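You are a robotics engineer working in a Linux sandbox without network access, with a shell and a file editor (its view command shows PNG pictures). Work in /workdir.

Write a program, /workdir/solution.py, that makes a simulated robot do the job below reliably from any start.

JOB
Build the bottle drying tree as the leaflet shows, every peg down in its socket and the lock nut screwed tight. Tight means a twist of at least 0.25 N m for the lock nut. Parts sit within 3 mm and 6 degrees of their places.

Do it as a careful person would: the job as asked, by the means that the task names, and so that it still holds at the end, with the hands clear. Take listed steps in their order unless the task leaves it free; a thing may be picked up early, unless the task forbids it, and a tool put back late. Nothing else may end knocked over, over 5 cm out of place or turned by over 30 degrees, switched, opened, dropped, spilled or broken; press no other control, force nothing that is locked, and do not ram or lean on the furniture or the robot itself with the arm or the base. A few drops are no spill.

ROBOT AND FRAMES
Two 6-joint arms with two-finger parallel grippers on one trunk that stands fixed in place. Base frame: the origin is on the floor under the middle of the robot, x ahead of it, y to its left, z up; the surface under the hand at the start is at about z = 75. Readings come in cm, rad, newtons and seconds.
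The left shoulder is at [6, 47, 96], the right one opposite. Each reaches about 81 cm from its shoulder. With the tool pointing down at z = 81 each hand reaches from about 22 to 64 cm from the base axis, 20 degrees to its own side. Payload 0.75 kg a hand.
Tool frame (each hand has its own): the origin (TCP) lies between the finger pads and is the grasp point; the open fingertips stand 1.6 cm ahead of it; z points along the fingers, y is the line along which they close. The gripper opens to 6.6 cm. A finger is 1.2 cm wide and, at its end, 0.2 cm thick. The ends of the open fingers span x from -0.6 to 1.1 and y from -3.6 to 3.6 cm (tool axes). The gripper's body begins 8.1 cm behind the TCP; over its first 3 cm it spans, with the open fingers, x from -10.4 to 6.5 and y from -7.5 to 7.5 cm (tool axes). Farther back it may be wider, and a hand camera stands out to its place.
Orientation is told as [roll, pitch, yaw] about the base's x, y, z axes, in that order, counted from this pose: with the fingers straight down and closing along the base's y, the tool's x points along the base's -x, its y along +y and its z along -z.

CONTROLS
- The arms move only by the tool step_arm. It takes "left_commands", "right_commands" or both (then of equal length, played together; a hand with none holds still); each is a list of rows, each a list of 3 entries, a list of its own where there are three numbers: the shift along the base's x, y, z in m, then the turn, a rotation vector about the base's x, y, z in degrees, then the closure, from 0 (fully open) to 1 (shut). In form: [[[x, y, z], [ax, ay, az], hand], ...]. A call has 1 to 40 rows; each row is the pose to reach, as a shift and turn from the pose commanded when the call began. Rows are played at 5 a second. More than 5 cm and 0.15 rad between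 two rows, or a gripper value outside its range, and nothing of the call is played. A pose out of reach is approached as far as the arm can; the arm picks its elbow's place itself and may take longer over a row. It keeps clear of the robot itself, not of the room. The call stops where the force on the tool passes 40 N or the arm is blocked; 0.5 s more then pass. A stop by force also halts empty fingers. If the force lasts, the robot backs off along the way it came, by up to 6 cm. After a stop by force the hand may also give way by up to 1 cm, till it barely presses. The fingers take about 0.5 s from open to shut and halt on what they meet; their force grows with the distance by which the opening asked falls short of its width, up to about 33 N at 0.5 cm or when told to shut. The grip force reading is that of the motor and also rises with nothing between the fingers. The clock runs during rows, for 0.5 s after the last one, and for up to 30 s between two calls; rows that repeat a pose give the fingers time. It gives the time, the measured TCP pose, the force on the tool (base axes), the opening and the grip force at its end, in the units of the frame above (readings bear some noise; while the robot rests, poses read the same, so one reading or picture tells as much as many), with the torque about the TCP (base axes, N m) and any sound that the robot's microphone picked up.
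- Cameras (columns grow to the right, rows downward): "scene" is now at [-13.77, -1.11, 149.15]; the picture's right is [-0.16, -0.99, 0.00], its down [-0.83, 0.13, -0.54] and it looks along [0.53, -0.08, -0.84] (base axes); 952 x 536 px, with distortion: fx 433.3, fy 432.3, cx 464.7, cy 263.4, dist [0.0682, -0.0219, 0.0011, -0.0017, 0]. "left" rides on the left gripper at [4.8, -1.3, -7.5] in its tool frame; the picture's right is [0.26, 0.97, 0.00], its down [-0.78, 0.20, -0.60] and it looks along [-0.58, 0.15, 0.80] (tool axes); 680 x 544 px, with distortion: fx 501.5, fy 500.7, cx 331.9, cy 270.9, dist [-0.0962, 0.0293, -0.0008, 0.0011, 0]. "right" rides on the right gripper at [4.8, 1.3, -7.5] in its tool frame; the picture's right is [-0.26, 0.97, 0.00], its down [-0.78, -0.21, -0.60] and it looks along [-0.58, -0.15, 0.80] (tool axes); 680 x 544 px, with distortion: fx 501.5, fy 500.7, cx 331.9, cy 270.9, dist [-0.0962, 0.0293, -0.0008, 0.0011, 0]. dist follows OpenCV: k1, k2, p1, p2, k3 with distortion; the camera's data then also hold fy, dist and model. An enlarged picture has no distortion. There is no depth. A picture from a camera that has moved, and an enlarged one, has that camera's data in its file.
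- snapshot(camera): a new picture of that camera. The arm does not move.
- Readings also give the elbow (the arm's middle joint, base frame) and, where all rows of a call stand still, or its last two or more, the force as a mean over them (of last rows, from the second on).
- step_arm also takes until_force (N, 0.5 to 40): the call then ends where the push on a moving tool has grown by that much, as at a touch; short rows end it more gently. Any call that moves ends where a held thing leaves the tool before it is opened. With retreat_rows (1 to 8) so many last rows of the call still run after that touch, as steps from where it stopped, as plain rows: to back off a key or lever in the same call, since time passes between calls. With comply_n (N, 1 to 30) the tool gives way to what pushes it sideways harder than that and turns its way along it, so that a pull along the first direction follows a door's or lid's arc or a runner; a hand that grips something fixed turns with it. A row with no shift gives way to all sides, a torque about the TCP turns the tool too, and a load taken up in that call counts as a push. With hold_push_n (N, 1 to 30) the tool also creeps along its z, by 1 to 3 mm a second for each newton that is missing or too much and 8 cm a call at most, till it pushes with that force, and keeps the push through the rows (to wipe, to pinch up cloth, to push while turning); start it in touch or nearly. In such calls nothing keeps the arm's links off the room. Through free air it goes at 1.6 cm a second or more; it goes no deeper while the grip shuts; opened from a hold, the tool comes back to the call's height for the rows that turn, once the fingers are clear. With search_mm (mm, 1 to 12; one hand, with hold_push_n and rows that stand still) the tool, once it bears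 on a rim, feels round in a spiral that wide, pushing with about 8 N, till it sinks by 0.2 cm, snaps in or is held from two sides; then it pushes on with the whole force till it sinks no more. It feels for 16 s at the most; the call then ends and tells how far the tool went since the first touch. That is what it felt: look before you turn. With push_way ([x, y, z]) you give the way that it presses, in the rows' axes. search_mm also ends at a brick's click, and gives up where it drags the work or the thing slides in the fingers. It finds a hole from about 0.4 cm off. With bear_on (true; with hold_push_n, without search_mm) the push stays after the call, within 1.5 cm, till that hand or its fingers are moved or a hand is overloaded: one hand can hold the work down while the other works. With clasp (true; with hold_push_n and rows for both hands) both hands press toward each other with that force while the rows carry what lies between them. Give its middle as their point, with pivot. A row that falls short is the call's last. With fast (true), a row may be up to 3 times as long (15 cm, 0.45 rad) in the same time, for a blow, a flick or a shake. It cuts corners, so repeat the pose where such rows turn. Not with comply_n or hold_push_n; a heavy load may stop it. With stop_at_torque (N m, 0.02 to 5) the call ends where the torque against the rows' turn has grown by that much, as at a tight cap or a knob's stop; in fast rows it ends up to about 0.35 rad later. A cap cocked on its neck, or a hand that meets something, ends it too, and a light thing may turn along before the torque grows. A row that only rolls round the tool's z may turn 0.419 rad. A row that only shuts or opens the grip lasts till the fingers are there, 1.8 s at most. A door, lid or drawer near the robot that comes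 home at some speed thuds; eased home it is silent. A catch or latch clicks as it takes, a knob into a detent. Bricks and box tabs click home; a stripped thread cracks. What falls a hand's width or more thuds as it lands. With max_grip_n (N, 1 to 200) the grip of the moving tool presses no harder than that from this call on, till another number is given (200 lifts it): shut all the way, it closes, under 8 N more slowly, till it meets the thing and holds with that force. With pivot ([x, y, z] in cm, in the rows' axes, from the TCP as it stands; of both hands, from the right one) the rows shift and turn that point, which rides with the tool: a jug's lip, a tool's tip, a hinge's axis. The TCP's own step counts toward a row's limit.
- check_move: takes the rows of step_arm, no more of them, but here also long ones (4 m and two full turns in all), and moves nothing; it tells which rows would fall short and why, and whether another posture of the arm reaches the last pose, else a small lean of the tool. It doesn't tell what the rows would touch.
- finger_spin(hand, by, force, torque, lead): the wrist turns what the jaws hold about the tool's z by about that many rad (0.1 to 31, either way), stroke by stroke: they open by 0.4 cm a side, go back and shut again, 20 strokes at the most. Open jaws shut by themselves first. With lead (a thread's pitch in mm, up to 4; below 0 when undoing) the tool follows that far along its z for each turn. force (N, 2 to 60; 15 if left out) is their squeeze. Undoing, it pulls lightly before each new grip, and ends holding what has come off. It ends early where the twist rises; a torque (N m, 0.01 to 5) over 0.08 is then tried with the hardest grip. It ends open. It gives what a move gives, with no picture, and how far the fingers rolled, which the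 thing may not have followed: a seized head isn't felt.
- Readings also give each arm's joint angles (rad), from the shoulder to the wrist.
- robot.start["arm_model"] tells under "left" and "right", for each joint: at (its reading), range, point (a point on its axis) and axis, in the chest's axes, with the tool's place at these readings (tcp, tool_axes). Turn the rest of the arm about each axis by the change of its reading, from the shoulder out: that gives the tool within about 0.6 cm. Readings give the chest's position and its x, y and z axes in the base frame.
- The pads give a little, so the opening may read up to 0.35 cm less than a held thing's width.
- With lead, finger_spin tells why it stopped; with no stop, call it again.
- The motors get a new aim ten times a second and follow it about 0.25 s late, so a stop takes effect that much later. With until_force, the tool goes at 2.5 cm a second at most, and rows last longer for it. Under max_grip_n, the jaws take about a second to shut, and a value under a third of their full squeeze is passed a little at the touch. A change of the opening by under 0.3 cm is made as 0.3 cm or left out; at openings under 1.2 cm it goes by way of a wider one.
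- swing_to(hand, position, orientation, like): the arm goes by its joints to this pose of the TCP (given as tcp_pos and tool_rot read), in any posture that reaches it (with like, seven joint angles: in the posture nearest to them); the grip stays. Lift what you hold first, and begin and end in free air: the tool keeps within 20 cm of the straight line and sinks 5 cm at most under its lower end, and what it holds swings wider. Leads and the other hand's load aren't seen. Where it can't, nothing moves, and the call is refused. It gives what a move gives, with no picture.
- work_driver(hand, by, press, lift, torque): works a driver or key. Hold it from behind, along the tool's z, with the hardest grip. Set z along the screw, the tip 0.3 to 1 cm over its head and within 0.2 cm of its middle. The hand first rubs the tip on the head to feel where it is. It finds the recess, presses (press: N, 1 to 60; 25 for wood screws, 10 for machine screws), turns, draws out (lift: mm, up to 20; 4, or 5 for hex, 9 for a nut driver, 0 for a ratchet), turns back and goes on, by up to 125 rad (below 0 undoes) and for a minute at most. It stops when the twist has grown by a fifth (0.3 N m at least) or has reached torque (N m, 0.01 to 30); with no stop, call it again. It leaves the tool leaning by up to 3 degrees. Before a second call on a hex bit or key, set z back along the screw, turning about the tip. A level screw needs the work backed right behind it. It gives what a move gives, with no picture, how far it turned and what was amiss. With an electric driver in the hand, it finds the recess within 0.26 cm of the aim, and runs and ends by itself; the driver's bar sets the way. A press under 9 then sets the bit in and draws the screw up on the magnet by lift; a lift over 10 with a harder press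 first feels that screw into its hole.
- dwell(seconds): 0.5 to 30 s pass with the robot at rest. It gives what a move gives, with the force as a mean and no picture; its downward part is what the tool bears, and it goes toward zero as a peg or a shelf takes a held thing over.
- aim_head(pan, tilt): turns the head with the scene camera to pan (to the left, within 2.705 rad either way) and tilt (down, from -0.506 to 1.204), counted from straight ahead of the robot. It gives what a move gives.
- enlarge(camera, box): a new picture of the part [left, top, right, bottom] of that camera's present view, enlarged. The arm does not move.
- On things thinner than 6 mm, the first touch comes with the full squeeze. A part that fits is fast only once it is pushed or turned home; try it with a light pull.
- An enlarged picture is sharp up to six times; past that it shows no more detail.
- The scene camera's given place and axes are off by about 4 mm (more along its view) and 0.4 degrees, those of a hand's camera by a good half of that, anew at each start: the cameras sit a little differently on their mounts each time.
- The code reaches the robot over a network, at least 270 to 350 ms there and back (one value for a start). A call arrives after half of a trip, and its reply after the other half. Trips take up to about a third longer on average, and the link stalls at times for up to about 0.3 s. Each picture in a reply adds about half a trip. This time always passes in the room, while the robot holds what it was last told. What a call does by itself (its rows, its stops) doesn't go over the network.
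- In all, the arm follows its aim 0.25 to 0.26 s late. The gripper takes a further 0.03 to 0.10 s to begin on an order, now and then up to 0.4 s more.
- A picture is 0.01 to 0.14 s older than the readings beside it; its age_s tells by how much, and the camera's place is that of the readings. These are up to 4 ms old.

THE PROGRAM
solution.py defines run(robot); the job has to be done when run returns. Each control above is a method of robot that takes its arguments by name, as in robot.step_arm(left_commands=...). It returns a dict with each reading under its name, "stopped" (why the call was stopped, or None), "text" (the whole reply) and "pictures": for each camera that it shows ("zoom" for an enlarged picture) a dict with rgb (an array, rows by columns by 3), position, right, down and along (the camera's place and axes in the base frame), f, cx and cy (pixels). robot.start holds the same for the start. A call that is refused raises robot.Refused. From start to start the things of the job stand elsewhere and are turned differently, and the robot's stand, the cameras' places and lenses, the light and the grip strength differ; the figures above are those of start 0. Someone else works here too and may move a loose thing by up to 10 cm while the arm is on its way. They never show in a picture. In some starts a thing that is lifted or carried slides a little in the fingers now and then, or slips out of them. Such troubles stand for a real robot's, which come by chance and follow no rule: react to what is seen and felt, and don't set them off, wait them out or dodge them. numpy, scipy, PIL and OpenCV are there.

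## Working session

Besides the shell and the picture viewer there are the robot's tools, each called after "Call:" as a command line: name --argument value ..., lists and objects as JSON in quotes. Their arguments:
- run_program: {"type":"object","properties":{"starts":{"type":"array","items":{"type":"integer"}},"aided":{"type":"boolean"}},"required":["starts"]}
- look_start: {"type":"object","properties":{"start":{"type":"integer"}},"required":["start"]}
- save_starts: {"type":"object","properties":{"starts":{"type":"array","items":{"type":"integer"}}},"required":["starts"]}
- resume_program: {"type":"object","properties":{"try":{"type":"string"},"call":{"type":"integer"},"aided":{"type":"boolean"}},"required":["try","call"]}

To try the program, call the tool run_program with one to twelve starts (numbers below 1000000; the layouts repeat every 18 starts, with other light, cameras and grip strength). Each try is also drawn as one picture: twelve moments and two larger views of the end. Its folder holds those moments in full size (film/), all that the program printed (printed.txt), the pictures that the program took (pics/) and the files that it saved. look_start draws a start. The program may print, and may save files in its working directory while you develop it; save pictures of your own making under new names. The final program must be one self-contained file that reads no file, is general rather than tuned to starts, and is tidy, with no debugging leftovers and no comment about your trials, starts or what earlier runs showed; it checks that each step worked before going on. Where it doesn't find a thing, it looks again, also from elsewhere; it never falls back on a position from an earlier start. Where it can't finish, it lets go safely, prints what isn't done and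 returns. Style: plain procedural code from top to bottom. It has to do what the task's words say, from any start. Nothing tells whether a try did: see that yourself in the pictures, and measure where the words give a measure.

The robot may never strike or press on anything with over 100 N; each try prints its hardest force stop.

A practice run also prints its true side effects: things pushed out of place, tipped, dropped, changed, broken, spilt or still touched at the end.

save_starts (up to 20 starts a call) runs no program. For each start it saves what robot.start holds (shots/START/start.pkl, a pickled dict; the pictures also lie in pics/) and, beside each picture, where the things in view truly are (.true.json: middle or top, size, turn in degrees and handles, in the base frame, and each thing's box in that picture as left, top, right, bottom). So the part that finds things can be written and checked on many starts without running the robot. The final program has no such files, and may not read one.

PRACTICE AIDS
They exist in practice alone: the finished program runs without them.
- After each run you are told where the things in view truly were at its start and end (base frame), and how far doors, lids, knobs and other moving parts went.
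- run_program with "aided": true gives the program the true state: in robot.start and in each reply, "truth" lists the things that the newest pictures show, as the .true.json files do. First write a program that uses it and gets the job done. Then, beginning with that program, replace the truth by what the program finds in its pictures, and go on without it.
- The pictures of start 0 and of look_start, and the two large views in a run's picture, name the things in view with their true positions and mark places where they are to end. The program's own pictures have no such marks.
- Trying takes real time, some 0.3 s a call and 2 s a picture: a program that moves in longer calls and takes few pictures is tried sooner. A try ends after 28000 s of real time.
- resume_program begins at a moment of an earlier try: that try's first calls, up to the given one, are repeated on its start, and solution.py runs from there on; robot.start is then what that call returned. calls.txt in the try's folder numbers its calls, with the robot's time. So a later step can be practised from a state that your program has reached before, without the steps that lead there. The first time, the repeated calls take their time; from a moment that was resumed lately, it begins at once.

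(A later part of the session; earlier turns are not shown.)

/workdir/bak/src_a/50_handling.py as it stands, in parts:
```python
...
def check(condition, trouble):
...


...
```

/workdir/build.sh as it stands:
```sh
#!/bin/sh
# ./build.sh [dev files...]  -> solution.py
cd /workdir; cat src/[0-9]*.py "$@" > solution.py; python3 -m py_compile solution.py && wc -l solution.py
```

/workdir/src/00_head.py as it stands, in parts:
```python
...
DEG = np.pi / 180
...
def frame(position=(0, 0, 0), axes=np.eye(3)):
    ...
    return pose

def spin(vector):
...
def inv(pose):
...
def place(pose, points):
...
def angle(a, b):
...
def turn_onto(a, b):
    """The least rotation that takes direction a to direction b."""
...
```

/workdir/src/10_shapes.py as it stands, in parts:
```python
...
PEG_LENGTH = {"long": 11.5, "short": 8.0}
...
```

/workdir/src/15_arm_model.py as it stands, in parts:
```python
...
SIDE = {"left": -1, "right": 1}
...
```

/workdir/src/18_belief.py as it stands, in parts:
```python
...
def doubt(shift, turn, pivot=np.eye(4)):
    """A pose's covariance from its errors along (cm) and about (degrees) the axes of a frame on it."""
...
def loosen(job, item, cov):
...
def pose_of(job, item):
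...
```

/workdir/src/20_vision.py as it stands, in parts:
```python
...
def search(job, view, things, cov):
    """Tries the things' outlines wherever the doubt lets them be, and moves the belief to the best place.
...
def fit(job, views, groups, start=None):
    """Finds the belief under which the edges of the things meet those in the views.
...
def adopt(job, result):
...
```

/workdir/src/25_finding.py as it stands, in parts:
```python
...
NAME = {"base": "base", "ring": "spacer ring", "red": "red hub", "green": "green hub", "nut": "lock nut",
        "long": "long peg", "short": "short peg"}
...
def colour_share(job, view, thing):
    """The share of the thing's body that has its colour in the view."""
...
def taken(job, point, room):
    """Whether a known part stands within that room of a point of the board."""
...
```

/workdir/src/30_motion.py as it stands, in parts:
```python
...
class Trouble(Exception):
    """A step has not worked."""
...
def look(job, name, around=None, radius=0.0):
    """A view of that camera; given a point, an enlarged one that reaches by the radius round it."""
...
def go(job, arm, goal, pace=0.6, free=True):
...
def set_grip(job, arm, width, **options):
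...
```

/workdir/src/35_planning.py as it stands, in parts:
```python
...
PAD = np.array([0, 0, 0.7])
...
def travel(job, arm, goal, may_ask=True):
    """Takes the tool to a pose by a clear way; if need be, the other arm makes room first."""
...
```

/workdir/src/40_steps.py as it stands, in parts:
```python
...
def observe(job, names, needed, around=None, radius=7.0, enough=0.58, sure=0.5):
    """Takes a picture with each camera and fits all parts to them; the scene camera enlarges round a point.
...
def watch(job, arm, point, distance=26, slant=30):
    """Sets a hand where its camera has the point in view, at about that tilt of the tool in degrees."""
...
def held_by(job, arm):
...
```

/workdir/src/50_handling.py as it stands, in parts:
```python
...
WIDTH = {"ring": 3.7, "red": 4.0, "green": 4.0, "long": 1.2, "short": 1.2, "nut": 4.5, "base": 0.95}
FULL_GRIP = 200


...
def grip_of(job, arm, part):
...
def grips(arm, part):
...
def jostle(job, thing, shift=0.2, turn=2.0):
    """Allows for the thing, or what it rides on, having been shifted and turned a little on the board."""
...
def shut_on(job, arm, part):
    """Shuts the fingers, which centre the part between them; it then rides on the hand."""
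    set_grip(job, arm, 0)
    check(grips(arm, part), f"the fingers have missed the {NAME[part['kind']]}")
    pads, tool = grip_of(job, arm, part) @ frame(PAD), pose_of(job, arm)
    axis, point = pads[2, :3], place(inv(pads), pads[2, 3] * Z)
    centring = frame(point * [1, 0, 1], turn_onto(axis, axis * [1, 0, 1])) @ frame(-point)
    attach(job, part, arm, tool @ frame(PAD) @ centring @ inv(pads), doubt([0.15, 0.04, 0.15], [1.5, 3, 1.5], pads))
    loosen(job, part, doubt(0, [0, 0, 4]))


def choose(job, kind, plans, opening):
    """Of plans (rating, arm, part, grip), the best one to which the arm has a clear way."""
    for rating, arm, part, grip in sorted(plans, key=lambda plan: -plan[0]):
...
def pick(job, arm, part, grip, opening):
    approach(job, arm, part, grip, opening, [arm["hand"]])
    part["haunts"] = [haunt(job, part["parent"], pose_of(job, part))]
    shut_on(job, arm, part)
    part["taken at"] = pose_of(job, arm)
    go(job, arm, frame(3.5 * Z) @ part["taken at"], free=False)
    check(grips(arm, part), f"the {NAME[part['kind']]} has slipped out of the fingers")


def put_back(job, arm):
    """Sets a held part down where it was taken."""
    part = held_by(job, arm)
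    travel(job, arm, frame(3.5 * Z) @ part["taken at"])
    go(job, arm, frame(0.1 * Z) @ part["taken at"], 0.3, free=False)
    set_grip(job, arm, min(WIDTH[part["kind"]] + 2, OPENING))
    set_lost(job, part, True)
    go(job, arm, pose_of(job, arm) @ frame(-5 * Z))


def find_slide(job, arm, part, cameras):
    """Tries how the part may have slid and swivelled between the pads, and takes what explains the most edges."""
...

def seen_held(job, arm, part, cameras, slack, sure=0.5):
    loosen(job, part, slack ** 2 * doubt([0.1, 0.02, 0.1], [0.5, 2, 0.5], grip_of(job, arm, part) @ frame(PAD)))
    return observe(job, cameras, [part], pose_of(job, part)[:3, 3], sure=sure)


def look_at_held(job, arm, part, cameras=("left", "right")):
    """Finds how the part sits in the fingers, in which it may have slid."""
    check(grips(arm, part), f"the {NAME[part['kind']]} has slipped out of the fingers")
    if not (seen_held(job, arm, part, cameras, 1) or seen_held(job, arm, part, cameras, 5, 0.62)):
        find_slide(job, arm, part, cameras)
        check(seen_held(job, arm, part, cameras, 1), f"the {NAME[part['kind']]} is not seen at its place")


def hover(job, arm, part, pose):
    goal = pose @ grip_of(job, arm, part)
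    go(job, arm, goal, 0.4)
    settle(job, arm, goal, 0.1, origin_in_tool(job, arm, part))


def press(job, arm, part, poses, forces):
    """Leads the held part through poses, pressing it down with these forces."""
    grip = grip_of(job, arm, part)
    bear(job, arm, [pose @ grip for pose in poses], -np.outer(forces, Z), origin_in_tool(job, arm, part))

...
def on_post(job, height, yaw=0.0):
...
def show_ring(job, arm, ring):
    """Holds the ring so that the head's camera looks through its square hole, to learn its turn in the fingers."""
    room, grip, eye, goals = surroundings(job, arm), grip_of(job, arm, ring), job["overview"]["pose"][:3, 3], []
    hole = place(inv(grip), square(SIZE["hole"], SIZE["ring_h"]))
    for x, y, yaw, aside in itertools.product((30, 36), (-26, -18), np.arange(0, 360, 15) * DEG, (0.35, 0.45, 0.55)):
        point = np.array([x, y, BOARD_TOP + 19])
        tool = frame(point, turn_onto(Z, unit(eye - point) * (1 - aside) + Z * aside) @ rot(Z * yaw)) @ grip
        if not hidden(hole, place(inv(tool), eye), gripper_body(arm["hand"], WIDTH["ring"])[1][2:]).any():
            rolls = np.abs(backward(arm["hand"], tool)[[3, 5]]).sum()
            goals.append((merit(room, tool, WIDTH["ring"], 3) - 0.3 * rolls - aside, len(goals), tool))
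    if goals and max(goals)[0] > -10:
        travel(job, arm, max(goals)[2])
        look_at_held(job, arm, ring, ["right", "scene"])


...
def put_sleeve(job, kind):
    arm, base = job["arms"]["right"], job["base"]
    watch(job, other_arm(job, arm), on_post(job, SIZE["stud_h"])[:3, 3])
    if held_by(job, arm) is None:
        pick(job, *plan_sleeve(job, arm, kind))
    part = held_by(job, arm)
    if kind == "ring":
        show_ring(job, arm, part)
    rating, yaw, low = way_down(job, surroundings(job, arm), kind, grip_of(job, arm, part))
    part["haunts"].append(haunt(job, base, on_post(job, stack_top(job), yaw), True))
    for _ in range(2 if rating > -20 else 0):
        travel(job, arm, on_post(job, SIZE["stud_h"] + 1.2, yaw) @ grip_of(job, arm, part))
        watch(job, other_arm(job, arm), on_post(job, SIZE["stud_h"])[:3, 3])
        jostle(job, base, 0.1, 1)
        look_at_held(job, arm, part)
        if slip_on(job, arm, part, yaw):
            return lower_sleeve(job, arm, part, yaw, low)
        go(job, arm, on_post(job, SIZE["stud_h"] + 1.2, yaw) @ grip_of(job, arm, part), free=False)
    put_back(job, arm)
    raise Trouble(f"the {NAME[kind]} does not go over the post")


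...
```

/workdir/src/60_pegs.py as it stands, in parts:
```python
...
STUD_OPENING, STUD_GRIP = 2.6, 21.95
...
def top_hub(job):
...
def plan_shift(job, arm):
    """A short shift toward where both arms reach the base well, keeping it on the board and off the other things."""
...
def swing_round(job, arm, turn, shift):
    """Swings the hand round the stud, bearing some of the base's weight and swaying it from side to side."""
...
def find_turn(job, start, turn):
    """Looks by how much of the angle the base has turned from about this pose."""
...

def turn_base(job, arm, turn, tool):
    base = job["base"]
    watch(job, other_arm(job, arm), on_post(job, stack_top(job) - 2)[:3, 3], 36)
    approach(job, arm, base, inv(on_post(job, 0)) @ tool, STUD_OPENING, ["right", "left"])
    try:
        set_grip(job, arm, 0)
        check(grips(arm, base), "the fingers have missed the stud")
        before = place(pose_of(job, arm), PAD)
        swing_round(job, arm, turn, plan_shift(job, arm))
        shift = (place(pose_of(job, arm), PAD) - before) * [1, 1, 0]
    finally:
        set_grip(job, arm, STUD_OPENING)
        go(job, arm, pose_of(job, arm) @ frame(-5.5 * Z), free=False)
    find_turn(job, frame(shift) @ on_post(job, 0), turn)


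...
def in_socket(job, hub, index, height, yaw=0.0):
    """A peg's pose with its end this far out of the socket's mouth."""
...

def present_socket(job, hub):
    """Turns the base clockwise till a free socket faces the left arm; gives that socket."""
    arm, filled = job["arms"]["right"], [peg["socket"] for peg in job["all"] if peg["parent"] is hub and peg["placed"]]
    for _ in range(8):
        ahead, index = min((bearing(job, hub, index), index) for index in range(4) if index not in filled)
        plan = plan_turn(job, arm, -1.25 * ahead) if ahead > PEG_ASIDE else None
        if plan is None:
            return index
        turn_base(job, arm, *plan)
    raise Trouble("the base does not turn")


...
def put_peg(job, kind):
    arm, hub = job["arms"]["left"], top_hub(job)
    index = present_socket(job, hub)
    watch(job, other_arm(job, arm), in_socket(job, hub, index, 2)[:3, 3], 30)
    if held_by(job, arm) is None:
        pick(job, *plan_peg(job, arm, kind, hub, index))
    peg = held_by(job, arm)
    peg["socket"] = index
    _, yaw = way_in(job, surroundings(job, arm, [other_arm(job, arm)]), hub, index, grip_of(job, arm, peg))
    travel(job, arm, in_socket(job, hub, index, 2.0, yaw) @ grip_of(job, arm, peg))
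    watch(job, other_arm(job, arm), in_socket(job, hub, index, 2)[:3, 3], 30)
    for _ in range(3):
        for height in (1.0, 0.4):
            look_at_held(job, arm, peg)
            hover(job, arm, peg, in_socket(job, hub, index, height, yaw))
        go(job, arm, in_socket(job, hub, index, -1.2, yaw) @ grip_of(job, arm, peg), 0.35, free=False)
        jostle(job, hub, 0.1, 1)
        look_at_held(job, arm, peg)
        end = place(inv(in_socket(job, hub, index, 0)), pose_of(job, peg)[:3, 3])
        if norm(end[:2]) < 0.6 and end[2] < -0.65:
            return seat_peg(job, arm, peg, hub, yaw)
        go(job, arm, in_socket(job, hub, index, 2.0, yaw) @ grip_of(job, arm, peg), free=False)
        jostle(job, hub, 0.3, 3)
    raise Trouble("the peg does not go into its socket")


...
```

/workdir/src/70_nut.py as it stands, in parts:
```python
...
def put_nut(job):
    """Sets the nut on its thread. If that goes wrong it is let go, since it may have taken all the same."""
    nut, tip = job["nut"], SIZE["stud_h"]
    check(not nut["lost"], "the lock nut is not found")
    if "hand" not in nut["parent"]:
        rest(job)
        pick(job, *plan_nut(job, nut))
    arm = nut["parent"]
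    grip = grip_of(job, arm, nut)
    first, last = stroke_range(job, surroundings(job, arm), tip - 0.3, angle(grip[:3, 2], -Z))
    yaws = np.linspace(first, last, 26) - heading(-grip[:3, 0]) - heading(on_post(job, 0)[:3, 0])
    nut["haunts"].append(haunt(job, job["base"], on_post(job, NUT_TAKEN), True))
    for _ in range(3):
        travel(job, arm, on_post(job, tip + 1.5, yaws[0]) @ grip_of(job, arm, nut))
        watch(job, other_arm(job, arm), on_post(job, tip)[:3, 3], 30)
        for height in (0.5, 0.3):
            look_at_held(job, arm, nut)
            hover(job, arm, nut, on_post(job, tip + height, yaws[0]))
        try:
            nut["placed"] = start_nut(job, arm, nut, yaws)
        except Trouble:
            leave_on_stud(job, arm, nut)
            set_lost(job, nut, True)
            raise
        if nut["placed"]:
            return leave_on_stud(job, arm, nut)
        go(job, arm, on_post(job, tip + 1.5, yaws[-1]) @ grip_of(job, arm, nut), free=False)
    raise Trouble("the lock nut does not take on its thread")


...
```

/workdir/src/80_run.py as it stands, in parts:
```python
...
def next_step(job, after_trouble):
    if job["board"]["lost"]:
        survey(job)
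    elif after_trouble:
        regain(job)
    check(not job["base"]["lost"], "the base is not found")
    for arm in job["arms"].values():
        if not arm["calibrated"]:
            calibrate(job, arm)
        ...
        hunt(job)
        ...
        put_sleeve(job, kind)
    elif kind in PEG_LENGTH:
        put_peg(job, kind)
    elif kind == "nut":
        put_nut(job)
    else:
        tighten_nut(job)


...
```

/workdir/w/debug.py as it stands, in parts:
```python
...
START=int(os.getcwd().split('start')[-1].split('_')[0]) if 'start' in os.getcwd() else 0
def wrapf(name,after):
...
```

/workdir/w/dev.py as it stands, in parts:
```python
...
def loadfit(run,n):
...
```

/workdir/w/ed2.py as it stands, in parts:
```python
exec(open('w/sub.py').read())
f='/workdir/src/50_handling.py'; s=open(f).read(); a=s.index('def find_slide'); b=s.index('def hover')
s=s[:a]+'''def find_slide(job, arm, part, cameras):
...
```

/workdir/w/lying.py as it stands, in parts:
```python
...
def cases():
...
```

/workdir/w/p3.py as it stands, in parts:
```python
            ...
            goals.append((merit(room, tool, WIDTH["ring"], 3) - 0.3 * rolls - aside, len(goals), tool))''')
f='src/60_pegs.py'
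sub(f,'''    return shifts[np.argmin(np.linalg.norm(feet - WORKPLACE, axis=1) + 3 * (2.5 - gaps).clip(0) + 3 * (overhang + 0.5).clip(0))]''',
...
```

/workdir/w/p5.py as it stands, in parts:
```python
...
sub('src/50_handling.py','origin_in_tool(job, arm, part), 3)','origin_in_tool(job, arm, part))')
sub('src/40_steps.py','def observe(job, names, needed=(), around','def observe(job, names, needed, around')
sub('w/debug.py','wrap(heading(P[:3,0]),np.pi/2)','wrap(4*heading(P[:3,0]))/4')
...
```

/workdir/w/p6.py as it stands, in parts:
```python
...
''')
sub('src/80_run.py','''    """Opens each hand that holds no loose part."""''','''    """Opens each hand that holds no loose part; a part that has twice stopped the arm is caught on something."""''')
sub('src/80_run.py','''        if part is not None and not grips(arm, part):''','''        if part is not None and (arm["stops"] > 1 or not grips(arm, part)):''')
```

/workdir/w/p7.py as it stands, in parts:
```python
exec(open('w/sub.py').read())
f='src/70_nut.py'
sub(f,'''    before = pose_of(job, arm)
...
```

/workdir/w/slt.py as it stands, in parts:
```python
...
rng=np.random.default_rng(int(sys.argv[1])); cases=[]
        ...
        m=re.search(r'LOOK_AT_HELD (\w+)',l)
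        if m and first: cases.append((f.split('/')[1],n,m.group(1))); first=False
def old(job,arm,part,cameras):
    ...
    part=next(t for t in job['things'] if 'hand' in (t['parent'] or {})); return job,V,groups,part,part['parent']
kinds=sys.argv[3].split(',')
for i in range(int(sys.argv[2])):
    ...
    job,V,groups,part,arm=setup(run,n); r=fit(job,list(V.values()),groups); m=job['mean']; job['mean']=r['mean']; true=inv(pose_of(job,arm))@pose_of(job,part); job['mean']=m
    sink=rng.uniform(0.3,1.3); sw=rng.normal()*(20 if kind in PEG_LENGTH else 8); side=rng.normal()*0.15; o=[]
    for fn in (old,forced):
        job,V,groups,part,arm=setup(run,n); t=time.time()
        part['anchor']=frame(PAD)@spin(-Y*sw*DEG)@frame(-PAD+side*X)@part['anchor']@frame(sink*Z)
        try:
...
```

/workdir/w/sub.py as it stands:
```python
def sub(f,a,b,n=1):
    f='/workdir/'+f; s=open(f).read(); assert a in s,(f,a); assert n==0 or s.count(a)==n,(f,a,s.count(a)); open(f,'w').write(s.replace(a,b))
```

```bash
cd /workdir && export OMP_NUM_THREADS=1; python - <<'E'
s=open('/workdir/w/slt.py').read()
s=s.replace("m=re.search(r'LOOK_AT_HELD (\\w+)',l)","m=re.search(r'LOOK_AT_HELD (\\w+) (\\S+)',l)").replace("if m and first:","if m and float(m.group(2))<0.72:")
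s=s.replace("kinds=sys.argv[3]","import collections; print(collections.Counter(c[2] for c in cases))\nkinds=sys.argv[3]")
s=s.replace("sink=rng.uniform(0.3,1.3); sw=rng.normal()*(20 if kind in PEG_LENGTH else 8); side=rng.normal()*0.15","sink=sw=side=0")
s=s.replace("part['anchor']=frame(PAD)@","0 and frame(PAD)@")
open('/workdir/w/slu.py','w').write(s)
E
(timeout 280 python w/slu.py 3 24 nut,nut,ring > w/o1.txt 2>&1 &  timeout 280 python w/slu.py 2 20 long,short > w/o2.txt 2>&1; wait); cat w/o1.txt w/o2.txt
```

```text
Counter({'nut': 37, 'short': 35, 'long': 13, 'ring': 11})
033_start91 122 nut sink 0.0 sw 0 | ok    0.00  0.0 m0.66 2s | ok    0.02  0.0 m0.66 5s
031_start76 124 nut sink 0.0 sw 0 | ok    0.00  0.0 m0.69 2s | ok    0.01  0.0 m0.68 5s
031_start75 80 ring sink 0.0 sw 0 | ok    0.00  0.0 m0.76 1s | ok    0.09  1.0 m0.76 3s
031_start82 120 nut sink 0.0 sw 0 | ok    0.00  0.0 m0.71 1s | ok    0.01  0.1 m0.71 3s
031_start78 125 nut sink 0.0 sw 0 | ok    0.00  0.0 m0.62 1s | ok    0.00  0.0 m0.61 3s
033_start96 10 ring sink 0.0 sw 0 | ok    0.01  0.1 m0.69 0s | WRONG 0.26  0.9 m0.81 2s
033_start96 119 nut sink 0.0 sw 0 | ok    0.00  0.0 m0.67 1s | ok    0.01  0.0 m0.67 3s
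033_start102 118 nut sink 0.0 sw 0 | ok    0.00  0.0 m0.69 1s | ok    0.08  1.9 m0.70 4s
031_start72 81 ring sink 0.0 sw 0 | ok    0.00  0.0 m0.71 1s | ok    0.03  0.1 m0.72 3s
031_start76 124 nut sink 0.0 sw 0 | ok    0.00  0.0 m0.69 2s | ok    0.01  0.0 m0.68 5s
031_start84 124 nut sink 0.0 sw 0 | ok    0.00  0.0 m0.70 2s | ok    0.01  0.0 m0.71 5s
031_start88 10 ring sink 0.0 sw 0 | ok    0.09  1.6 m0.85 0s | ok    0.16  1.7 m0.86 2s
033_start103 122 nut sink 0.0 sw 0 | ok    0.00  0.0 m0.59 1s | ok    0.00  0.0 m0.58 3s
031_start89 120 nut sink 0.0 sw 0 | ok    0.00  0.0 m0.59 2s | ok    0.23  2.5 m0.58 4s
031_start76 10 ring sink 0.0 sw 0 | ok    0.01  0.1 m0.72 1s | WRONG 0.09  3.9 m0.76 3s
031_start77 125 nut sink 0.0 sw 0 | ok    0.00  0.0 m0.60 2s | ok    0.00  0.0 m0.59 4s
033_start105 118 nut sink 0.0 sw 0 | ok    0.00  0.0 m0.71 2s | ok    0.07  1.5 m0.74 4s
033_start96 10 ring sink 0.0 sw 0 | ok    0.01  0.1 m0.69 0s | WRONG 0.26  0.9 m0.81 3s
031_start74 124 nut sink 0.0 sw 0 | ok    0.00  0.1 m0.61 2s | ok    0.01  0.1 m0.63 4s
031_start77 124 nut sink 0.0 sw 0 | ok    0.00  0.0 m0.67 2s | ok    0.02  0.0 m0.68 5s
031_start88 10 ring sink 0.0 sw 0 | ok    0.09  1.6 m0.85 0s | ok    0.16  1.7 m0.86 2s
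031_start85 122 nut sink 0.0 sw 0 | ok    0.00  0.0 m0.69 1s | ok    0.01  0.0 m0.70 3s
033_start96 119 nut sink 0.0 sw 0 | ok    0.00  0.0 m0.67 1s | ok    0.01  0.0 m0.67 3s
031_start88 81 ring sink 0.0 sw 0 | ok    0.01  0.1 m0.70 1s | ok    0.14  0.6 m0.76 3s
Counter({'nut': 37, 'short': 35, 'long': 13, 'ring': 11})
033_start106 81 long sink 0.0 sw 0 | ok    0.00  0.0 m0.64 2s | ok    0.00  0.0 m0.63 7s
031_start77 111 short sink 0.0 sw 0 | ok    0.01  0.2 m0.69 1s | WRONG 0.53  1.2 m0.72 5s
031_start78 57 long sink 0.0 sw 0 | WRONG 0.77  3.9 m0.83 1s | WRONG 0.90  4.7 m0.87 6s
031_start77 118 short sink 0.0 sw 0 | ok    0.08  0.3 m0.67 2s | ok    0.13  0.1 m0.67 6s
033_start103 65 long sink 0.0 sw 0 | WRONG 0.47  2.6 m0.82 1s | WRONG 0.47  2.6 m0.86 5s
033_start90 115 short sink 0.0 sw 0 | ok    0.01  0.0 m0.69 1s | WRONG 1.69  1.5 m0.68 6s
033_start103 65 long sink 0.0 sw 0 | WRONG 0.47  2.6 m0.82 1s | WRONG 0.47  2.6 m0.86 6s
031_start76 110 short sink 0.0 sw 0 | ok    0.00  0.0 m0.67 1s | ok    0.05  0.2 m0.66 5s
033_start101 69 long sink 0.0 sw 0 | ok    0.03  0.3 m0.71 1s | ok    0.15  0.4 m0.79 6s
033_start104 95 short sink 0.0 sw 0 | ok    0.02  0.1 m0.69 1s | ok    0.12  1.1 m0.72 6s
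033_start106 81 long sink 0.0 sw 0 | ok    0.00  0.0 m0.64 2s | ok    0.00  0.0 m0.63 5s
033_start106 119 short sink 0.0 sw 0 | ok    0.01  0.1 m0.66 1s | ok    0.12  1.2 m0.68 6s
033_start96 81 long sink 0.0 sw 0 | ok    0.10  0.1 m0.72 1s | WRONG 1.96  0.2 m0.72 6s
031_start76 119 short sink 0.0 sw 0 | ok    0.03  0.3 m0.68 1s | ok    0.05  0.5 m0.67 6s
033_start92 31 long sink 0.0 sw 0 | WRONG 0.38  2.1 m0.86 1s | WRONG 0.34  1.7 m0.81 6s
031_start76 101 short sink 0.0 sw 0 | ok    0.00  0.0 m0.71 1s | WRONG 1.99  0.7 m0.60 4s
033_start105 61 long sink 0.0 sw 0 | ok    0.01  0.0 m0.70 1s | ok    0.20  1.3 m0.77 6s
031_start77 111 short sink 0.0 sw 0 | ok    0.01  0.2 m0.69 1s | WRONG 0.53  1.2 m0.72 6s
031_start80 63 long sink 0.0 sw 0 | WRONG 0.40  1.9 m0.72 1s | WRONG 0.61  3.6 m0.77 5s
033_start104 111 short sink 0.0 sw 0 | ok    0.01  0.0 m0.71 1s | ok    0.15  0.9 m0.77 6s
```

```bash
cd /workdir && export OMP_NUM_THREADS=1; cat > w/ed3.py <<'E'
exec(open('w/sub.py').read())
f='/workdir/src/50_handling.py'; s=open(f).read(); a=s.index('def seen_held'); b=s.index('def hover')
s=s[:a]+'''def seen_held(job, arm, part, cameras, slack, sure=0.5):
    check(grips(arm, part), f"the {NAME[part['kind']]} has slipped out of the fingers")
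    loosen(job, part, slack ** 2 * doubt([0.1, 0.02, 0.1], [0.5, 2, 0.5], grip_of(job, arm, part) @ frame(PAD)))
    return observe(job, cameras, [part], pose_of(job, part)[:3, 3], sure=sure)


def look_at_held(job, arm, part, cameras=("left", "right")):
    """Finds how the part sits in the fingers."""
    seen = any(seen_held(job, arm, part, cameras, slack) for slack in (1, 5))
    check(seen, f"the {NAME[part['kind']]} is not seen at its place")


def look_at_carried(job, arm, part, cameras=("left", "right")):
    """Finds a part that may have slid far on its way; one that hangs by its rim is set down, to be taken anew."""
    if not seen_held(job, arm, part, cameras, 1, 0.75):
        find_slide(job, arm, part, cameras)
        look_at_held(job, arm, part, cameras)
    if place(grip_of(job, arm, part), PAD)[2] > HIGHEST_GRIP.get(part["kind"], np.inf):
        put_back(job, arm)
        raise Trouble(f"the {NAME[part['kind']]} has slid in the fingers")


'''+s[b:]
open(f,'w').write(s)
H='src/50_handling.py'
sub(H,'''FULL_GRIP = 200
''','''HIGHEST_GRIP = {"ring": 2.3, "red": 4.9, "green": 4.9, "nut": 3.0}
FULL_GRIP = 200
''') if 'FULL_GRIP = 200' in open('/workdir/'+H).read() else sub('src/40_steps.py','''FULL_GRIP = 200
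''','''HIGHEST_GRIP = {"ring": 2.3, "red": 4.9, "green": 4.9, "nut": 3.0}
FULL_GRIP = 200
''')
sub(H,'''    part["taken at"] = pose_of(job, arm)
    go(job, arm, frame(3.5 * Z) @ part["taken at"], free=False)
''','''    part["taken at"] = pose_of(job, arm), pose_of(job, part)
    go(job, arm, frame(3.5 * Z) @ pose_of(job, arm), free=False)
''')
sub(H,'''    """Sets a held part down where it was taken."""
    part = held_by(job, arm)
    travel(job, arm, frame(3.5 * Z) @ part["taken at"])
    go(job, arm, frame(0.1 * Z) @ part["taken at"], 0.3, free=False)
''','''    """Sets a held part down where it was taken, allowing for how it has slid since."""
    part = held_by(job, arm)
    tool, stood = part["taken at"]
    slid = tool @ inv(grip_of(job, arm, part))
    tool = frame(stood[:3, 3], turn_onto(slid[:3, 2], stood[:3, 2])) @ frame(-slid[:3, 3]) @ tool
    travel(job, arm, frame(3.5 * Z) @ tool)
    go(job, arm, frame(0.1 * Z) @ tool, 0.3, free=False)
''')
sub(H,'''        look_at_held(job, arm, ring, ["right", "scene"])''','''        look_at_carried(job, arm, ring, ["right", "scene"])''')
sub(H,'''        jostle(job, base, 0.1, 1)
        look_at_held(job, arm, part)''','''        jostle(job, base, 0.1, 1)
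        look_at_carried(job, arm, part)''')
G='src/60_pegs.py'
sub(G,'''        for height in (1.0, 0.4):
            look_at_held(job, arm, peg)
            hover(job, arm, peg, in_socket(job, hub, index, height, yaw))
''','''        look_at_carried(job, arm, peg)
        hover(job, arm, peg, in_socket(job, hub, index, 1.0, yaw))
        look_at_held(job, arm, peg)
        hover(job, arm, peg, in_socket(job, hub, index, 0.4, yaw))
''')
sub('src/70_nut.py','''        for height in (0.5, 0.3):
            look_at_held(job, arm, nut)
            hover(job, arm, nut, on_post(job, tip + height, yaws[0]))
''','''        look_at_carried(job, arm, nut)
        hover(job, arm, nut, on_post(job, tip + 0.5, yaws[0]))
        look_at_held(job, arm, nut)
        hover(job, arm, nut, on_post(job, tip + 0.3, yaws[0]))
''')
sub(G,'''def turn_base(job, arm, turn, tool):
    base = job["base"]
''','''def turn_base(job, arm, turn, tool):
    """Turns the base by its stud, and looks how far it has come, also if the stud has slipped out."""
    base = job["base"]
''')
sub(G,'''    try:
        set_grip(job, arm, 0)
        check(grips(arm, base), "the fingers have missed the stud")
        before = place(pose_of(job, arm), PAD)
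        swing_round(job, arm, turn, plan_shift(job, arm))
        shift = (place(pose_of(job, arm), PAD) - before) * [1, 1, 0]
    finally:
        set_grip(job, arm, STUD_OPENING)
        go(job, arm, pose_of(job, arm) @ frame(-5.5 * Z), free=False)
    find_turn(job, frame(shift) @ on_post(job, 0), turn)
''','''    set_grip(job, arm, 0)
    before = place(pose_of(job, arm), PAD)
    try:
        check(grips(arm, base), "the fingers have missed the stud")
        swing_round(job, arm, turn, plan_shift(job, arm))
    finally:
        shift = (place(pose_of(job, arm), PAD) - before) * [1, 1, 0]
        set_grip(job, arm, STUD_OPENING)
        go(job, arm, pose_of(job, arm) @ frame(-5.5 * Z), free=False)
        find_turn(job, frame(shift) @ on_post(job, 0), turn)
''')
sub(G,'''def present_socket(job, hub):''','''def quarter_scores(job, views, hub, pegs):
    """How well the views show the pegs after one, two, three and four quarter turns of their hub."""
    scores = []
    for _ in range(4):
        hub["anchor"] = spin(Z * 90 * DEG) @ hub["anchor"]
        fit(job, views, [[hub, *pegs]])
        colours = [np.mean([colour_share(job, view, peg) for view in views]) for peg in pegs]
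        scores.append(np.mean([peg["match"] for peg in pegs]) + 0.5 * np.mean(colours))
    return scores


def find_filled_sockets(job):
    """Looks which sockets of a half-filled hub hold its pegs: all else is the same after a quarter turn of the base."""
    hub = top_hub(job)
    pegs, point = [peg for peg in job["things"] if peg["parent"] is hub], pose_of(job, hub)[:3, 3] + 5 * Z
    if 0 < len(pegs) < 4:
        for arm in job["arms"].values():
            watch(job, arm, point, 30, 10)
        scores = quarter_scores(job, [look(job, hand) for hand in SIDE], hub, pegs)
        hub["anchor"] = spin(Z * 90 * DEG * (np.argmax(scores) + 1)) @ hub["anchor"]


def present_socket(job, hub):''')
E
python w/ed3.py; grep -n "HIGHEST_GRIP" src/*.py; cat > w/qt.py <<'E'
# quarter test on the views after a peg was seated (left+right) and at a stud approach (right+left)
exec(open('w/dev.py').read())
import re
rng=np.random.default_rng(int(sys.argv[1])); cases=[]
for f in sorted(glob.glob('runs/03[13]_*/log.txt')):
    n=None; arm=False
    for l in open(f):
        m=re.search(r'\] fit (\d+)',l)
        if m:
            n=int(m.group(1))
            if arm: cases.append((f.split('/')[1],n)); arm=False
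        if 'PLAN_TURN' in l and 'none' not in l: arm=True
k=0
while k<int(sys.argv[2]):
    run,n=cases[rng.integers(len(cases))]; job,views,groups=loadfit(run,n); hub=top_hub(job); pegs=[p for p in job['things'] if p['parent'] is hub]
    if not 0<len(pegs)<4 or len(views)<2: continue
    k+=1; adopt(job,fit(job,views,groups)); s=quarter_scores(job,views,hub,pegs); print(run,n,hub['kind'],pegs[0]['kind'],len(pegs),np.array(s),'margin %.2f'%(s[3]-max(s[:3])),flush=True)
E
(timeout 280 python w/qt.py 1 25 > w/o1.txt 2>&1 &  timeout 280 python w/qt.py 2 25 > w/o2.txt 2>&1; wait); cat w/o1.txt w/o2.txt | sort -k11 -n | awk '{print}' | sort -t'n' -k1 | awk '{print $NF, $0}' | sort -n | head -20
```

```text
src/50_handling.py:6:HIGHEST_GRIP = {"ring": 2.3, "red": 4.9, "green": 4.9, "nut": 3.0}
src/50_handling.py:144:    if place(grip_of(job, arm, part), PAD)[2] > HIGHEST_GRIP.get(part["kind"], np.inf):
0.10 031_start75 39 red long 3 [0.57 0.35 0.36 0.66] margin 0.10
0.11 031_start76 38 red long 3 [0.63 0.44 0.49 0.73] margin 0.11
0.16 031_start85 76 green long 3 [0.7  0.76 0.67 0.93] margin 0.16
0.19 031_start77 76 green long 3 [0.48 0.53 0.56 0.75] margin 0.19
0.19 033_start91 39 red long 3 [0.64 0.68 0.77 0.96] margin 0.19
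0.19 033_start91 39 red long 3 [0.64 0.68 0.77 0.96] margin 0.19
0.20 031_start74 38 red long 3 [0.67 0.56 0.63 0.87] margin 0.20
0.20 031_start85 74 green long 3 [0.47 0.68 0.6  0.88] margin 0.20
0.21 033_start92 78 green long 3 [0.65 0.74 0.78 0.99] margin 0.21
0.22 033_start90 75 green long 3 [0.7  0.81 0.79 1.03] margin 0.22
0.23 033_start104 62 green long 2 [0.57 0.2  0.38 0.81] margin 0.23
0.24 033_start97 85 green long 3 [0.73 0.68 0.78 1.03] margin 0.24
0.24 033_start97 85 green long 3 [0.73 0.68 0.78 1.03] margin 0.24
0.33 031_start75 105 red short 3 [0.89 0.76 0.83 1.22] margin 0.33
0.33 031_start80 29 red long 2 [0.41 0.2  0.42 0.76] margin 0.33
0.33 031_start80 29 red long 2 [0.41 0.2  0.42 0.76] margin 0.33
0.34 031_start88 64 green long 2 [0.47 0.32 0.64 0.99] margin 0.34
0.36 031_start76 72 green long 2 [0.58 0.08 0.38 0.94] margin 0.36
0.36 031_start89 110 red short 3 [0.76 0.68 0.85 1.22] margin 0.36
0.38 031_start80 68 green long 2 [0.49 0.12 0.55 0.93] margin 0.38
```

```bash
cd /workdir && python - <<'E'
exec(open('w/sub.py').read())
sub('src/80_run.py','''    elif kind in PEG_LENGTH:
        put_peg(job, kind)
''','''    elif kind in PEG_LENGTH:
        if after_trouble:
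            find_filled_sockets(job)
        put_peg(job, kind)
''')
E
cat >> w/debug.py <<'E'
wrapf('find_slide',lambda job,r,arm,part,*a:'%s %.2f pads %s'%(part['kind'],part['match'],np.r_[(grip_of(job,arm,part)@frame(PAD))[:3,3],angle(grip_of(job,arm,part)[:3,2],-Z)/DEG]))
wrapf('quarter_scores',lambda job,r,*a:np.array(r))
E
cat > w/e18.py <<'E'

K=START%4
ORDER=[['nut'],['ring'],['ring','red','long','long','long','long'],['ring','red','long','long']][K]
SLIDE=[{'nut':1.0},{'ring':1.1},{},{'red':1.3,'long':1.1}][K]; ONCE={'swing':0,'regain':0}
if K==0: stack_top=lambda job: 21.8
_pick=pick
def pick(job,arm,part,grip,opening):
    s=SLIDE.pop(part['kind'],0)
    _pick(job,arm,part,frame(s*Z)@grip,opening)
    if s:
        part['anchor']=part['anchor']@frame(s*Z); t,p=part['taken at']; part['taken at']=(frame(-s*Z)@t,p)
_sr=swing_round
def swing_round(job,arm,turn,shift):
    n=sum(t['placed'] and t['kind']=='long' for t in job['all'])
    if K==2 and n>ONCE['swing']:
        ONCE['swing']=n; _sr(job,arm,turn*0.3,shift)
        for each in job['arms'].values(): each.update(aim=each['read'].copy(),aim_known=False)
        raise Trouble('test stop')
    _sr(job,arm,turn,shift)
_rg=regain
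def regain(job):
    _rg(job)
    if K==2: ONCE['regain']+=1; hub=top_hub(job); hub['anchor']=spin(Z*90*DEG*ONCE['regain'])@hub['anchor']
def tighten_nut(job): job['tight']=True
E
./build.sh w/debug.py w/e18.py
```

```text
2297 solution.py
```

Call:
run_program --starts '[228,224,217,218,219]' --aided false

```text
start 228: the program ran to its end; ended at 212 s after 73 calls; force stops 0; side effects: none; picture: runs/035_start228/film.png
truly, at the start (base frame, cm): spacer ring middle [46.3, -40.3, 76.6], turned -180.0 degrees; peg hub middle [59.0, -19.8, 78.5], turned -90.0 degrees; long peg middle [54.0, 34.2, 81.9], turned -90.0 degrees; long peg middle [54.0, 29.8, 81.9], turned -90.0 degrees; long peg middle [54.0, 25.4, 81.9], turned -90.0 degrees; long peg middle [54.0, 21.0, 81.9], turned -90.0 degrees; spacer ring middle [41.7, -15.8, 77.2], turned 43.0 degrees; peg hub middle [66.5, -34.3, 78.5], turned -56.0 degrees; long peg middle [59.5, 34.2, 81.9], turned -90.0 degrees; long peg middle [59.5, 29.8, 81.9], turned -90.0 degrees; long peg middle [59.5, 25.4, 81.9], turned -90.0 degrees; long peg middle [59.5, 21.0, 81.9], turned -90.0 degrees; spacer ring middle [33.6, -11.0, 77.2], turned 144.0 degrees; peg hub middle [36.9, -31.2, 78.5], turned -78.0 degrees; short peg middle [44.5, 34.2, 80.2], turned -90.0 degrees; short peg middle [44.5, 29.8, 80.2], turned -90.0 degrees
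truly, at the end (base frame, cm): spacer ring middle [46.3, -40.3, 76.6], turned -180.0 degrees; peg hub middle [59.0, -19.8, 78.5], turned -90.0 degrees; long peg middle [54.0, 34.2, 81.9], turned -90.0 degrees; long peg middle [54.0, 29.8, 81.9], turned -90.0 degrees; long peg middle [54.0, 25.4, 81.9], turned -90.0 degrees; long peg middle [54.0, 21.0, 81.9], turned -90.0 degrees; spacer ring middle [41.7, -15.8, 77.2], turned 43.0 degrees; peg hub middle [66.5, -34.3, 78.5], turned -56.0 degrees; long peg middle [59.5, 34.2, 81.9], turned -90.0 degrees; long peg middle [59.5, 29.8, 81.9], turned -90.0 degrees; long peg middle [59.5, 25.4, 81.9], turned -90.0 degrees; long peg middle [59.5, 21.0, 81.9], turned -90.0 degrees; spacer ring middle [33.6, -11.0, 77.2], turned 144.0 degrees; peg hub middle [36.9, -31.2, 78.5], turned -78.0 degrees; short peg middle [44.5, 34.2, 80.2], turned -90.0 degrees; short peg middle [44.5, 29.8, 80.2], turned -90.0 degrees
Step 1: the lock nut has slid in the fingers.
The tree is built and its lock nut is tight.

start 224: the program ran to its end; ended at 213 s after 71 calls; force stops 0; side effects: none; picture: runs/035_start224/film.png
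truly, at the start (base frame, cm): spacer ring middle [43.4, -45.8, 76.0], turned 6.0 degrees; peg hub middle [56.4, -26.1, 78.5], turned -174.0 degrees; long peg middle [54.0, 29.2, 81.9], turned -90.0 degrees; long peg middle [54.0, 24.8, 81.9], turned -90.0 degrees; long peg middle [54.0, 20.4, 81.9], turned -90.0 degrees; long peg middle [54.0, 16.0, 81.9], turned -90.0 degrees; spacer ring middle [45.2, -21.5, 77.2], turned 100.0 degrees; peg hub middle [56.6, -45.7, 77.7], turned -52.0 degrees; long peg middle [59.5, 29.2, 81.9], turned -90.0 degrees; long peg middle [59.5, 24.8, 81.9], turned -90.0 degrees; long peg middle [59.5, 20.4, 81.9], turned -90.0 degrees; long peg middle [59.5, 16.0, 81.9], turned -90.0 degrees; spacer ring middle [34.8, -14.5, 77.2], turned 23.0 degrees; peg hub middle [36.8, -33.0, 78.5], turned 4.0 degrees; short peg middle [44.5, 29.2, 80.2], turned -90.0 degrees; short peg middle [44.5, 24.8, 80.2], turned -90.0 degrees
truly, at the end (base frame, cm): spacer ring middle [43.4, -45.8, 76.0], turned 6.0 degrees; peg hub middle [56.4, -26.1, 78.5], turned -174.0 degrees; long peg middle [54.0, 29.2, 81.9], turned -90.0 degrees; long peg middle [54.0, 24.8, 81.9], turned -90.0 degrees; long peg middle [54.0, 20.4, 81.9], turned -90.0 degrees; long peg middle [54.0, 16.0, 81.9], turned -90.0 degrees; spacer ring middle [45.2, -21.5, 77.2], turned 100.0 degrees; peg hub middle [56.6, -45.7, 77.7], turned -52.0 degrees; long peg middle [59.5, 29.2, 81.9], turned -90.0 degrees; long peg middle [59.5, 24.8, 81.9], turned -90.0 degrees; long peg middle [59.5, 20.4, 81.9], turned -90.0 degrees; long peg middle [59.5, 16.0, 81.9], turned -90.0 degrees; spacer ring middle [34.8, -14.5, 77.2], turned 22.0 degrees; peg hub middle [36.8, -33.0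, 78.5], turned 4.0 degrees; short peg middle [44.5, 29.2, 80.2], turned -90.0 degrees; short peg middle [44.5, 24.8, 80.2], turned -90.0 degrees
Step 1: the lock nut has slid in the fingers.
The tree is built and its lock nut is tight.

start 217: the program ran to its end; ended at 252 s after 87 calls; force stops 0; side effects: none; picture: runs/035_start217/film.png
truly, at the start (base frame, cm): spacer ring middle [31.1, -12.2, 77.2], turned -19.0 degrees; peg hub middle [54.0, -24.8, 78.5], turned -90.0 degrees; long peg middle [49.0, 29.2, 81.9], turned -90.0 degrees; long peg middle [49.0, 24.8, 81.9], turned -90.0 degrees; long peg middle [49.0, 20.4, 81.9], turned -90.0 degrees; long peg middle [49.0, 16.0, 81.9], turned -90.0 degrees; spacer ring middle [45.5, -25.6, 77.2], turned -110.0 degrees; peg hub middle [52.8, -40.6, 78.5], turned -134.0 degrees; long peg middle [54.5, 29.2, 81.9], turned -90.0 degrees; long peg middle [54.5, 24.8, 81.9], turned -90.0 degrees; long peg middle [54.5, 20.4, 81.9], turned -90.0 degrees; long peg middle [54.5, 16.0, 81.9], turned -90.0 degrees; spacer ring middle [30.2, -31.5, 77.2], turned 123.0 degrees; peg hub middle [36.7, -42.2, 78.5], turned 93.0 degrees; short peg middle [39.5, 29.2, 80.2], turned -90.0 degrees; short peg middle [39.5, 24.8, 80.2], turned -90.0 degrees
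truly, at the end (base frame, cm): spacer ring middle [31.1, -12.2, 77.2], turned -19.0 degrees; peg hub middle [54.0, -24.8, 78.5], turned -90.0 degrees; long peg middle [49.0, 29.2, 81.9], turned -90.0 degrees; long peg middle [49.0, 24.8, 81.9], turned -90.0 degrees; long peg middle [49.0, 20.4, 81.9], turned -90.0 degrees; long peg middle [49.0, 16.0, 81.9], turned -90.0 degrees; spacer ring middle [47.5, -5.3, 79.2], turned 1.0 degrees; peg hub middle [52.8, -40.6, 78.5], turned -134.0 degrees; long peg middle [54.5, 29.2, 81.9], turned -90.0 degrees; long peg middle [54.5, 24.8, 81.9], turned -90.0 degrees; long peg middle [54.5, 20.4, 81.9], turned -90.0 degrees; long peg middle [54.5, 16.0, 81.9], turned -90.0 degrees; spacer ring middle [30.2, -31.5, 77.2], turned 123.0 degrees; peg hub middle [36.7, -42.2, 78.5], turned 93.0 degrees; short peg middle [39.5, 29.2, 80.2], turned -90.0 degrees; short peg middle [39.5, 24.8, 80.2], turned -90.0 degrees
Step 1: the spacer ring has slid in the fingers.
The tree is built and its lock nut is tight.

start 218: the program ran to its end; ended at 870 s after 377 calls; force stops 0; side effects: none; picture: runs/035_start218/film.png
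truly, at the start (base frame, cm): spacer ring middle [52.2, -29.7, 77.2], turned 97.0 degrees; peg hub middle [71.0, -41.2, 78.5], turned -6.0 degrees; long peg middle [59.0, 29.2, 81.9], turned -90.0 degrees; long peg middle [59.0, 24.8, 81.9], turned -90.0 degrees; long peg middle [59.0, 20.4, 81.9], turned -90.0 degrees; long peg middle [59.0, 16.0, 81.9], turned -90.0 degrees; spacer ring middle [59.5, -21.8, 77.2], turned 98.0 degrees; peg hub middle [58.0, -46.8, 77.3], turned -5.0 degrees; long peg middle [64.5, 29.2, 81.9], turned -90.0 degrees; long peg middle [64.5, 24.8, 81.9], turned -90.0 degrees; long peg middle [64.5, 20.4, 81.9], turned -90.0 degrees; long peg middle [64.5, 16.0, 81.9], turned -90.0 degrees; spacer ring middle [60.6, -33.1, 77.2], turned -1.0 degrees; peg hub middle [43.5, -42.2, 78.5], turned 48.0 degrees; short peg middle [49.5, 29.2, 80.2], turned -90.0 degrees; short peg middle [49.5, 24.8, 80.2], turned -90.0 degrees
truly, at the end (base frame, cm): spacer ring middle [50.2, -9.4, 79.2], turned -158.0 degrees; peg hub middle [71.0, -41.2, 78.5], turned -6.0 degrees; long peg middle [44.5, -11.7, 85.7], turned 161.0 degrees; long peg middle [52.4, -15.2, 85.8], turned -119.0 degrees; long peg middle [55.9, -7.2, 85.7], turned -144.0 degrees; long peg middle [59.0, 16.0, 81.9], turned -90.0 degrees; spacer ring middle [60.1, -22.5, 77.2], turned 97.0 degrees; peg hub middle [58.0, -46.8, 77.3], turned -5.0 degrees; long peg middle [48.0, -3.8, 85.7], turned -171.0 degrees; long peg middle [64.5, 24.8, 81.9], turned -90.0 degrees; long peg middle [64.5, 20.4, 81.9], turned -90.0 degrees; long peg middle [64.5, 16.0, 81.9], turned -90.0 degrees; spacer ring middle [60.6, -33.1, 77.2], turned -1.0 degrees; peg hub middle [50.2, -9.5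, 82.5], turned 21.0 degrees; short peg middle [49.5, 29.2, 80.2], turned -90.0 degrees; short peg middle [49.5, 24.8, 80.2], turned -90.0 degrees
Step 4: test stop.
Step 5: test stop.
Step 6: test stop.
The tree is built and its lock nut is tight.

start 219: the program ran to its end; ended at 687 s after 279 calls; force stops 0; side effects: none; picture: runs/035_start219/film.png
truly, at the start (base frame, cm): spacer ring middle [41.0, -33.5, 77.2], turned 178.0 degrees; peg hub middle [54.0, -34.8, 78.5], turned -90.0 degrees; long peg middle [49.0, 19.2, 81.9], turned -90.0 degrees; long peg middle [49.0, 14.8, 81.9], turned -90.0 degrees; long peg middle [49.0, 10.4, 81.9], turned -90.0 degrees; long peg middle [49.0, 6.0, 81.9], turned -90.0 degrees; spacer ring middle [29.9, -32.8, 77.2], turned -101.0 degrees; peg hub middle [61.6, -49.4, 78.5], turned 75.0 degrees; long peg middle [54.5, 19.2, 81.9], turned -90.0 degrees; long peg middle [54.5, 14.8, 81.9], turned -90.0 degrees; long peg middle [54.5, 10.4, 81.9], turned -90.0 degrees; long peg middle [54.5, 6.0, 81.9], turned -90.0 degrees; spacer ring middle [31.5, -25.7, 77.2], turned 111.0 degrees; peg hub middle [36.9, -46.7, 78.5], turned -112.0 degrees; short peg middle [39.5, 19.2, 80.2], turned -90.0 degrees; short peg middle [39.5, 14.8, 80.2], turned -90.0 degrees
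truly, at the end (base frame, cm): spacer ring middle [41.0, -33.5, 77.2], turned 178.0 degrees; peg hub middle [47.7, -13.6, 82.5], turned 103.0 degrees; long peg middle [53.7, -12.2, 85.7], turned 152.0 degrees; long peg middle [46.4, -7.6, 85.8], turned -130.0 degrees; long peg middle [49.0, 10.4, 81.9], turned -90.0 degrees; long peg middle [49.0, 6.0, 81.9], turned -90.0 degrees; spacer ring middle [29.9, -32.8, 77.2], turned -101.0 degrees; peg hub middle [61.6, -49.4, 78.5], turned 75.0 degrees; long peg middle [54.5, 19.2, 81.9], turned -90.0 degrees; long peg middle [54.5, 14.8, 81.9], turned -90.0 degrees; long peg middle [54.5, 10.4, 81.9], turned -90.0 degrees; long peg middle [54.5, 6.0, 81.9], turned -90.0 degrees; spacer ring middle [47.7, -13.6, 79.2], turned 105.0 degrees; peg hub middle [36.9, -46.7, 78.5], turned -112.0 degrees; short peg middle [39.5, 19.2, 80.2], turned -90.0 degrees; short peg middle [39.5, 14.8, 80.2], turned -90.0 degrees
Step 1: the spacer ring does not go over the post.
Step 2: the red hub has slid in the fingers.
Step 2: the red hub is not where it was.
The tree is built and its lock nut is tight.
```

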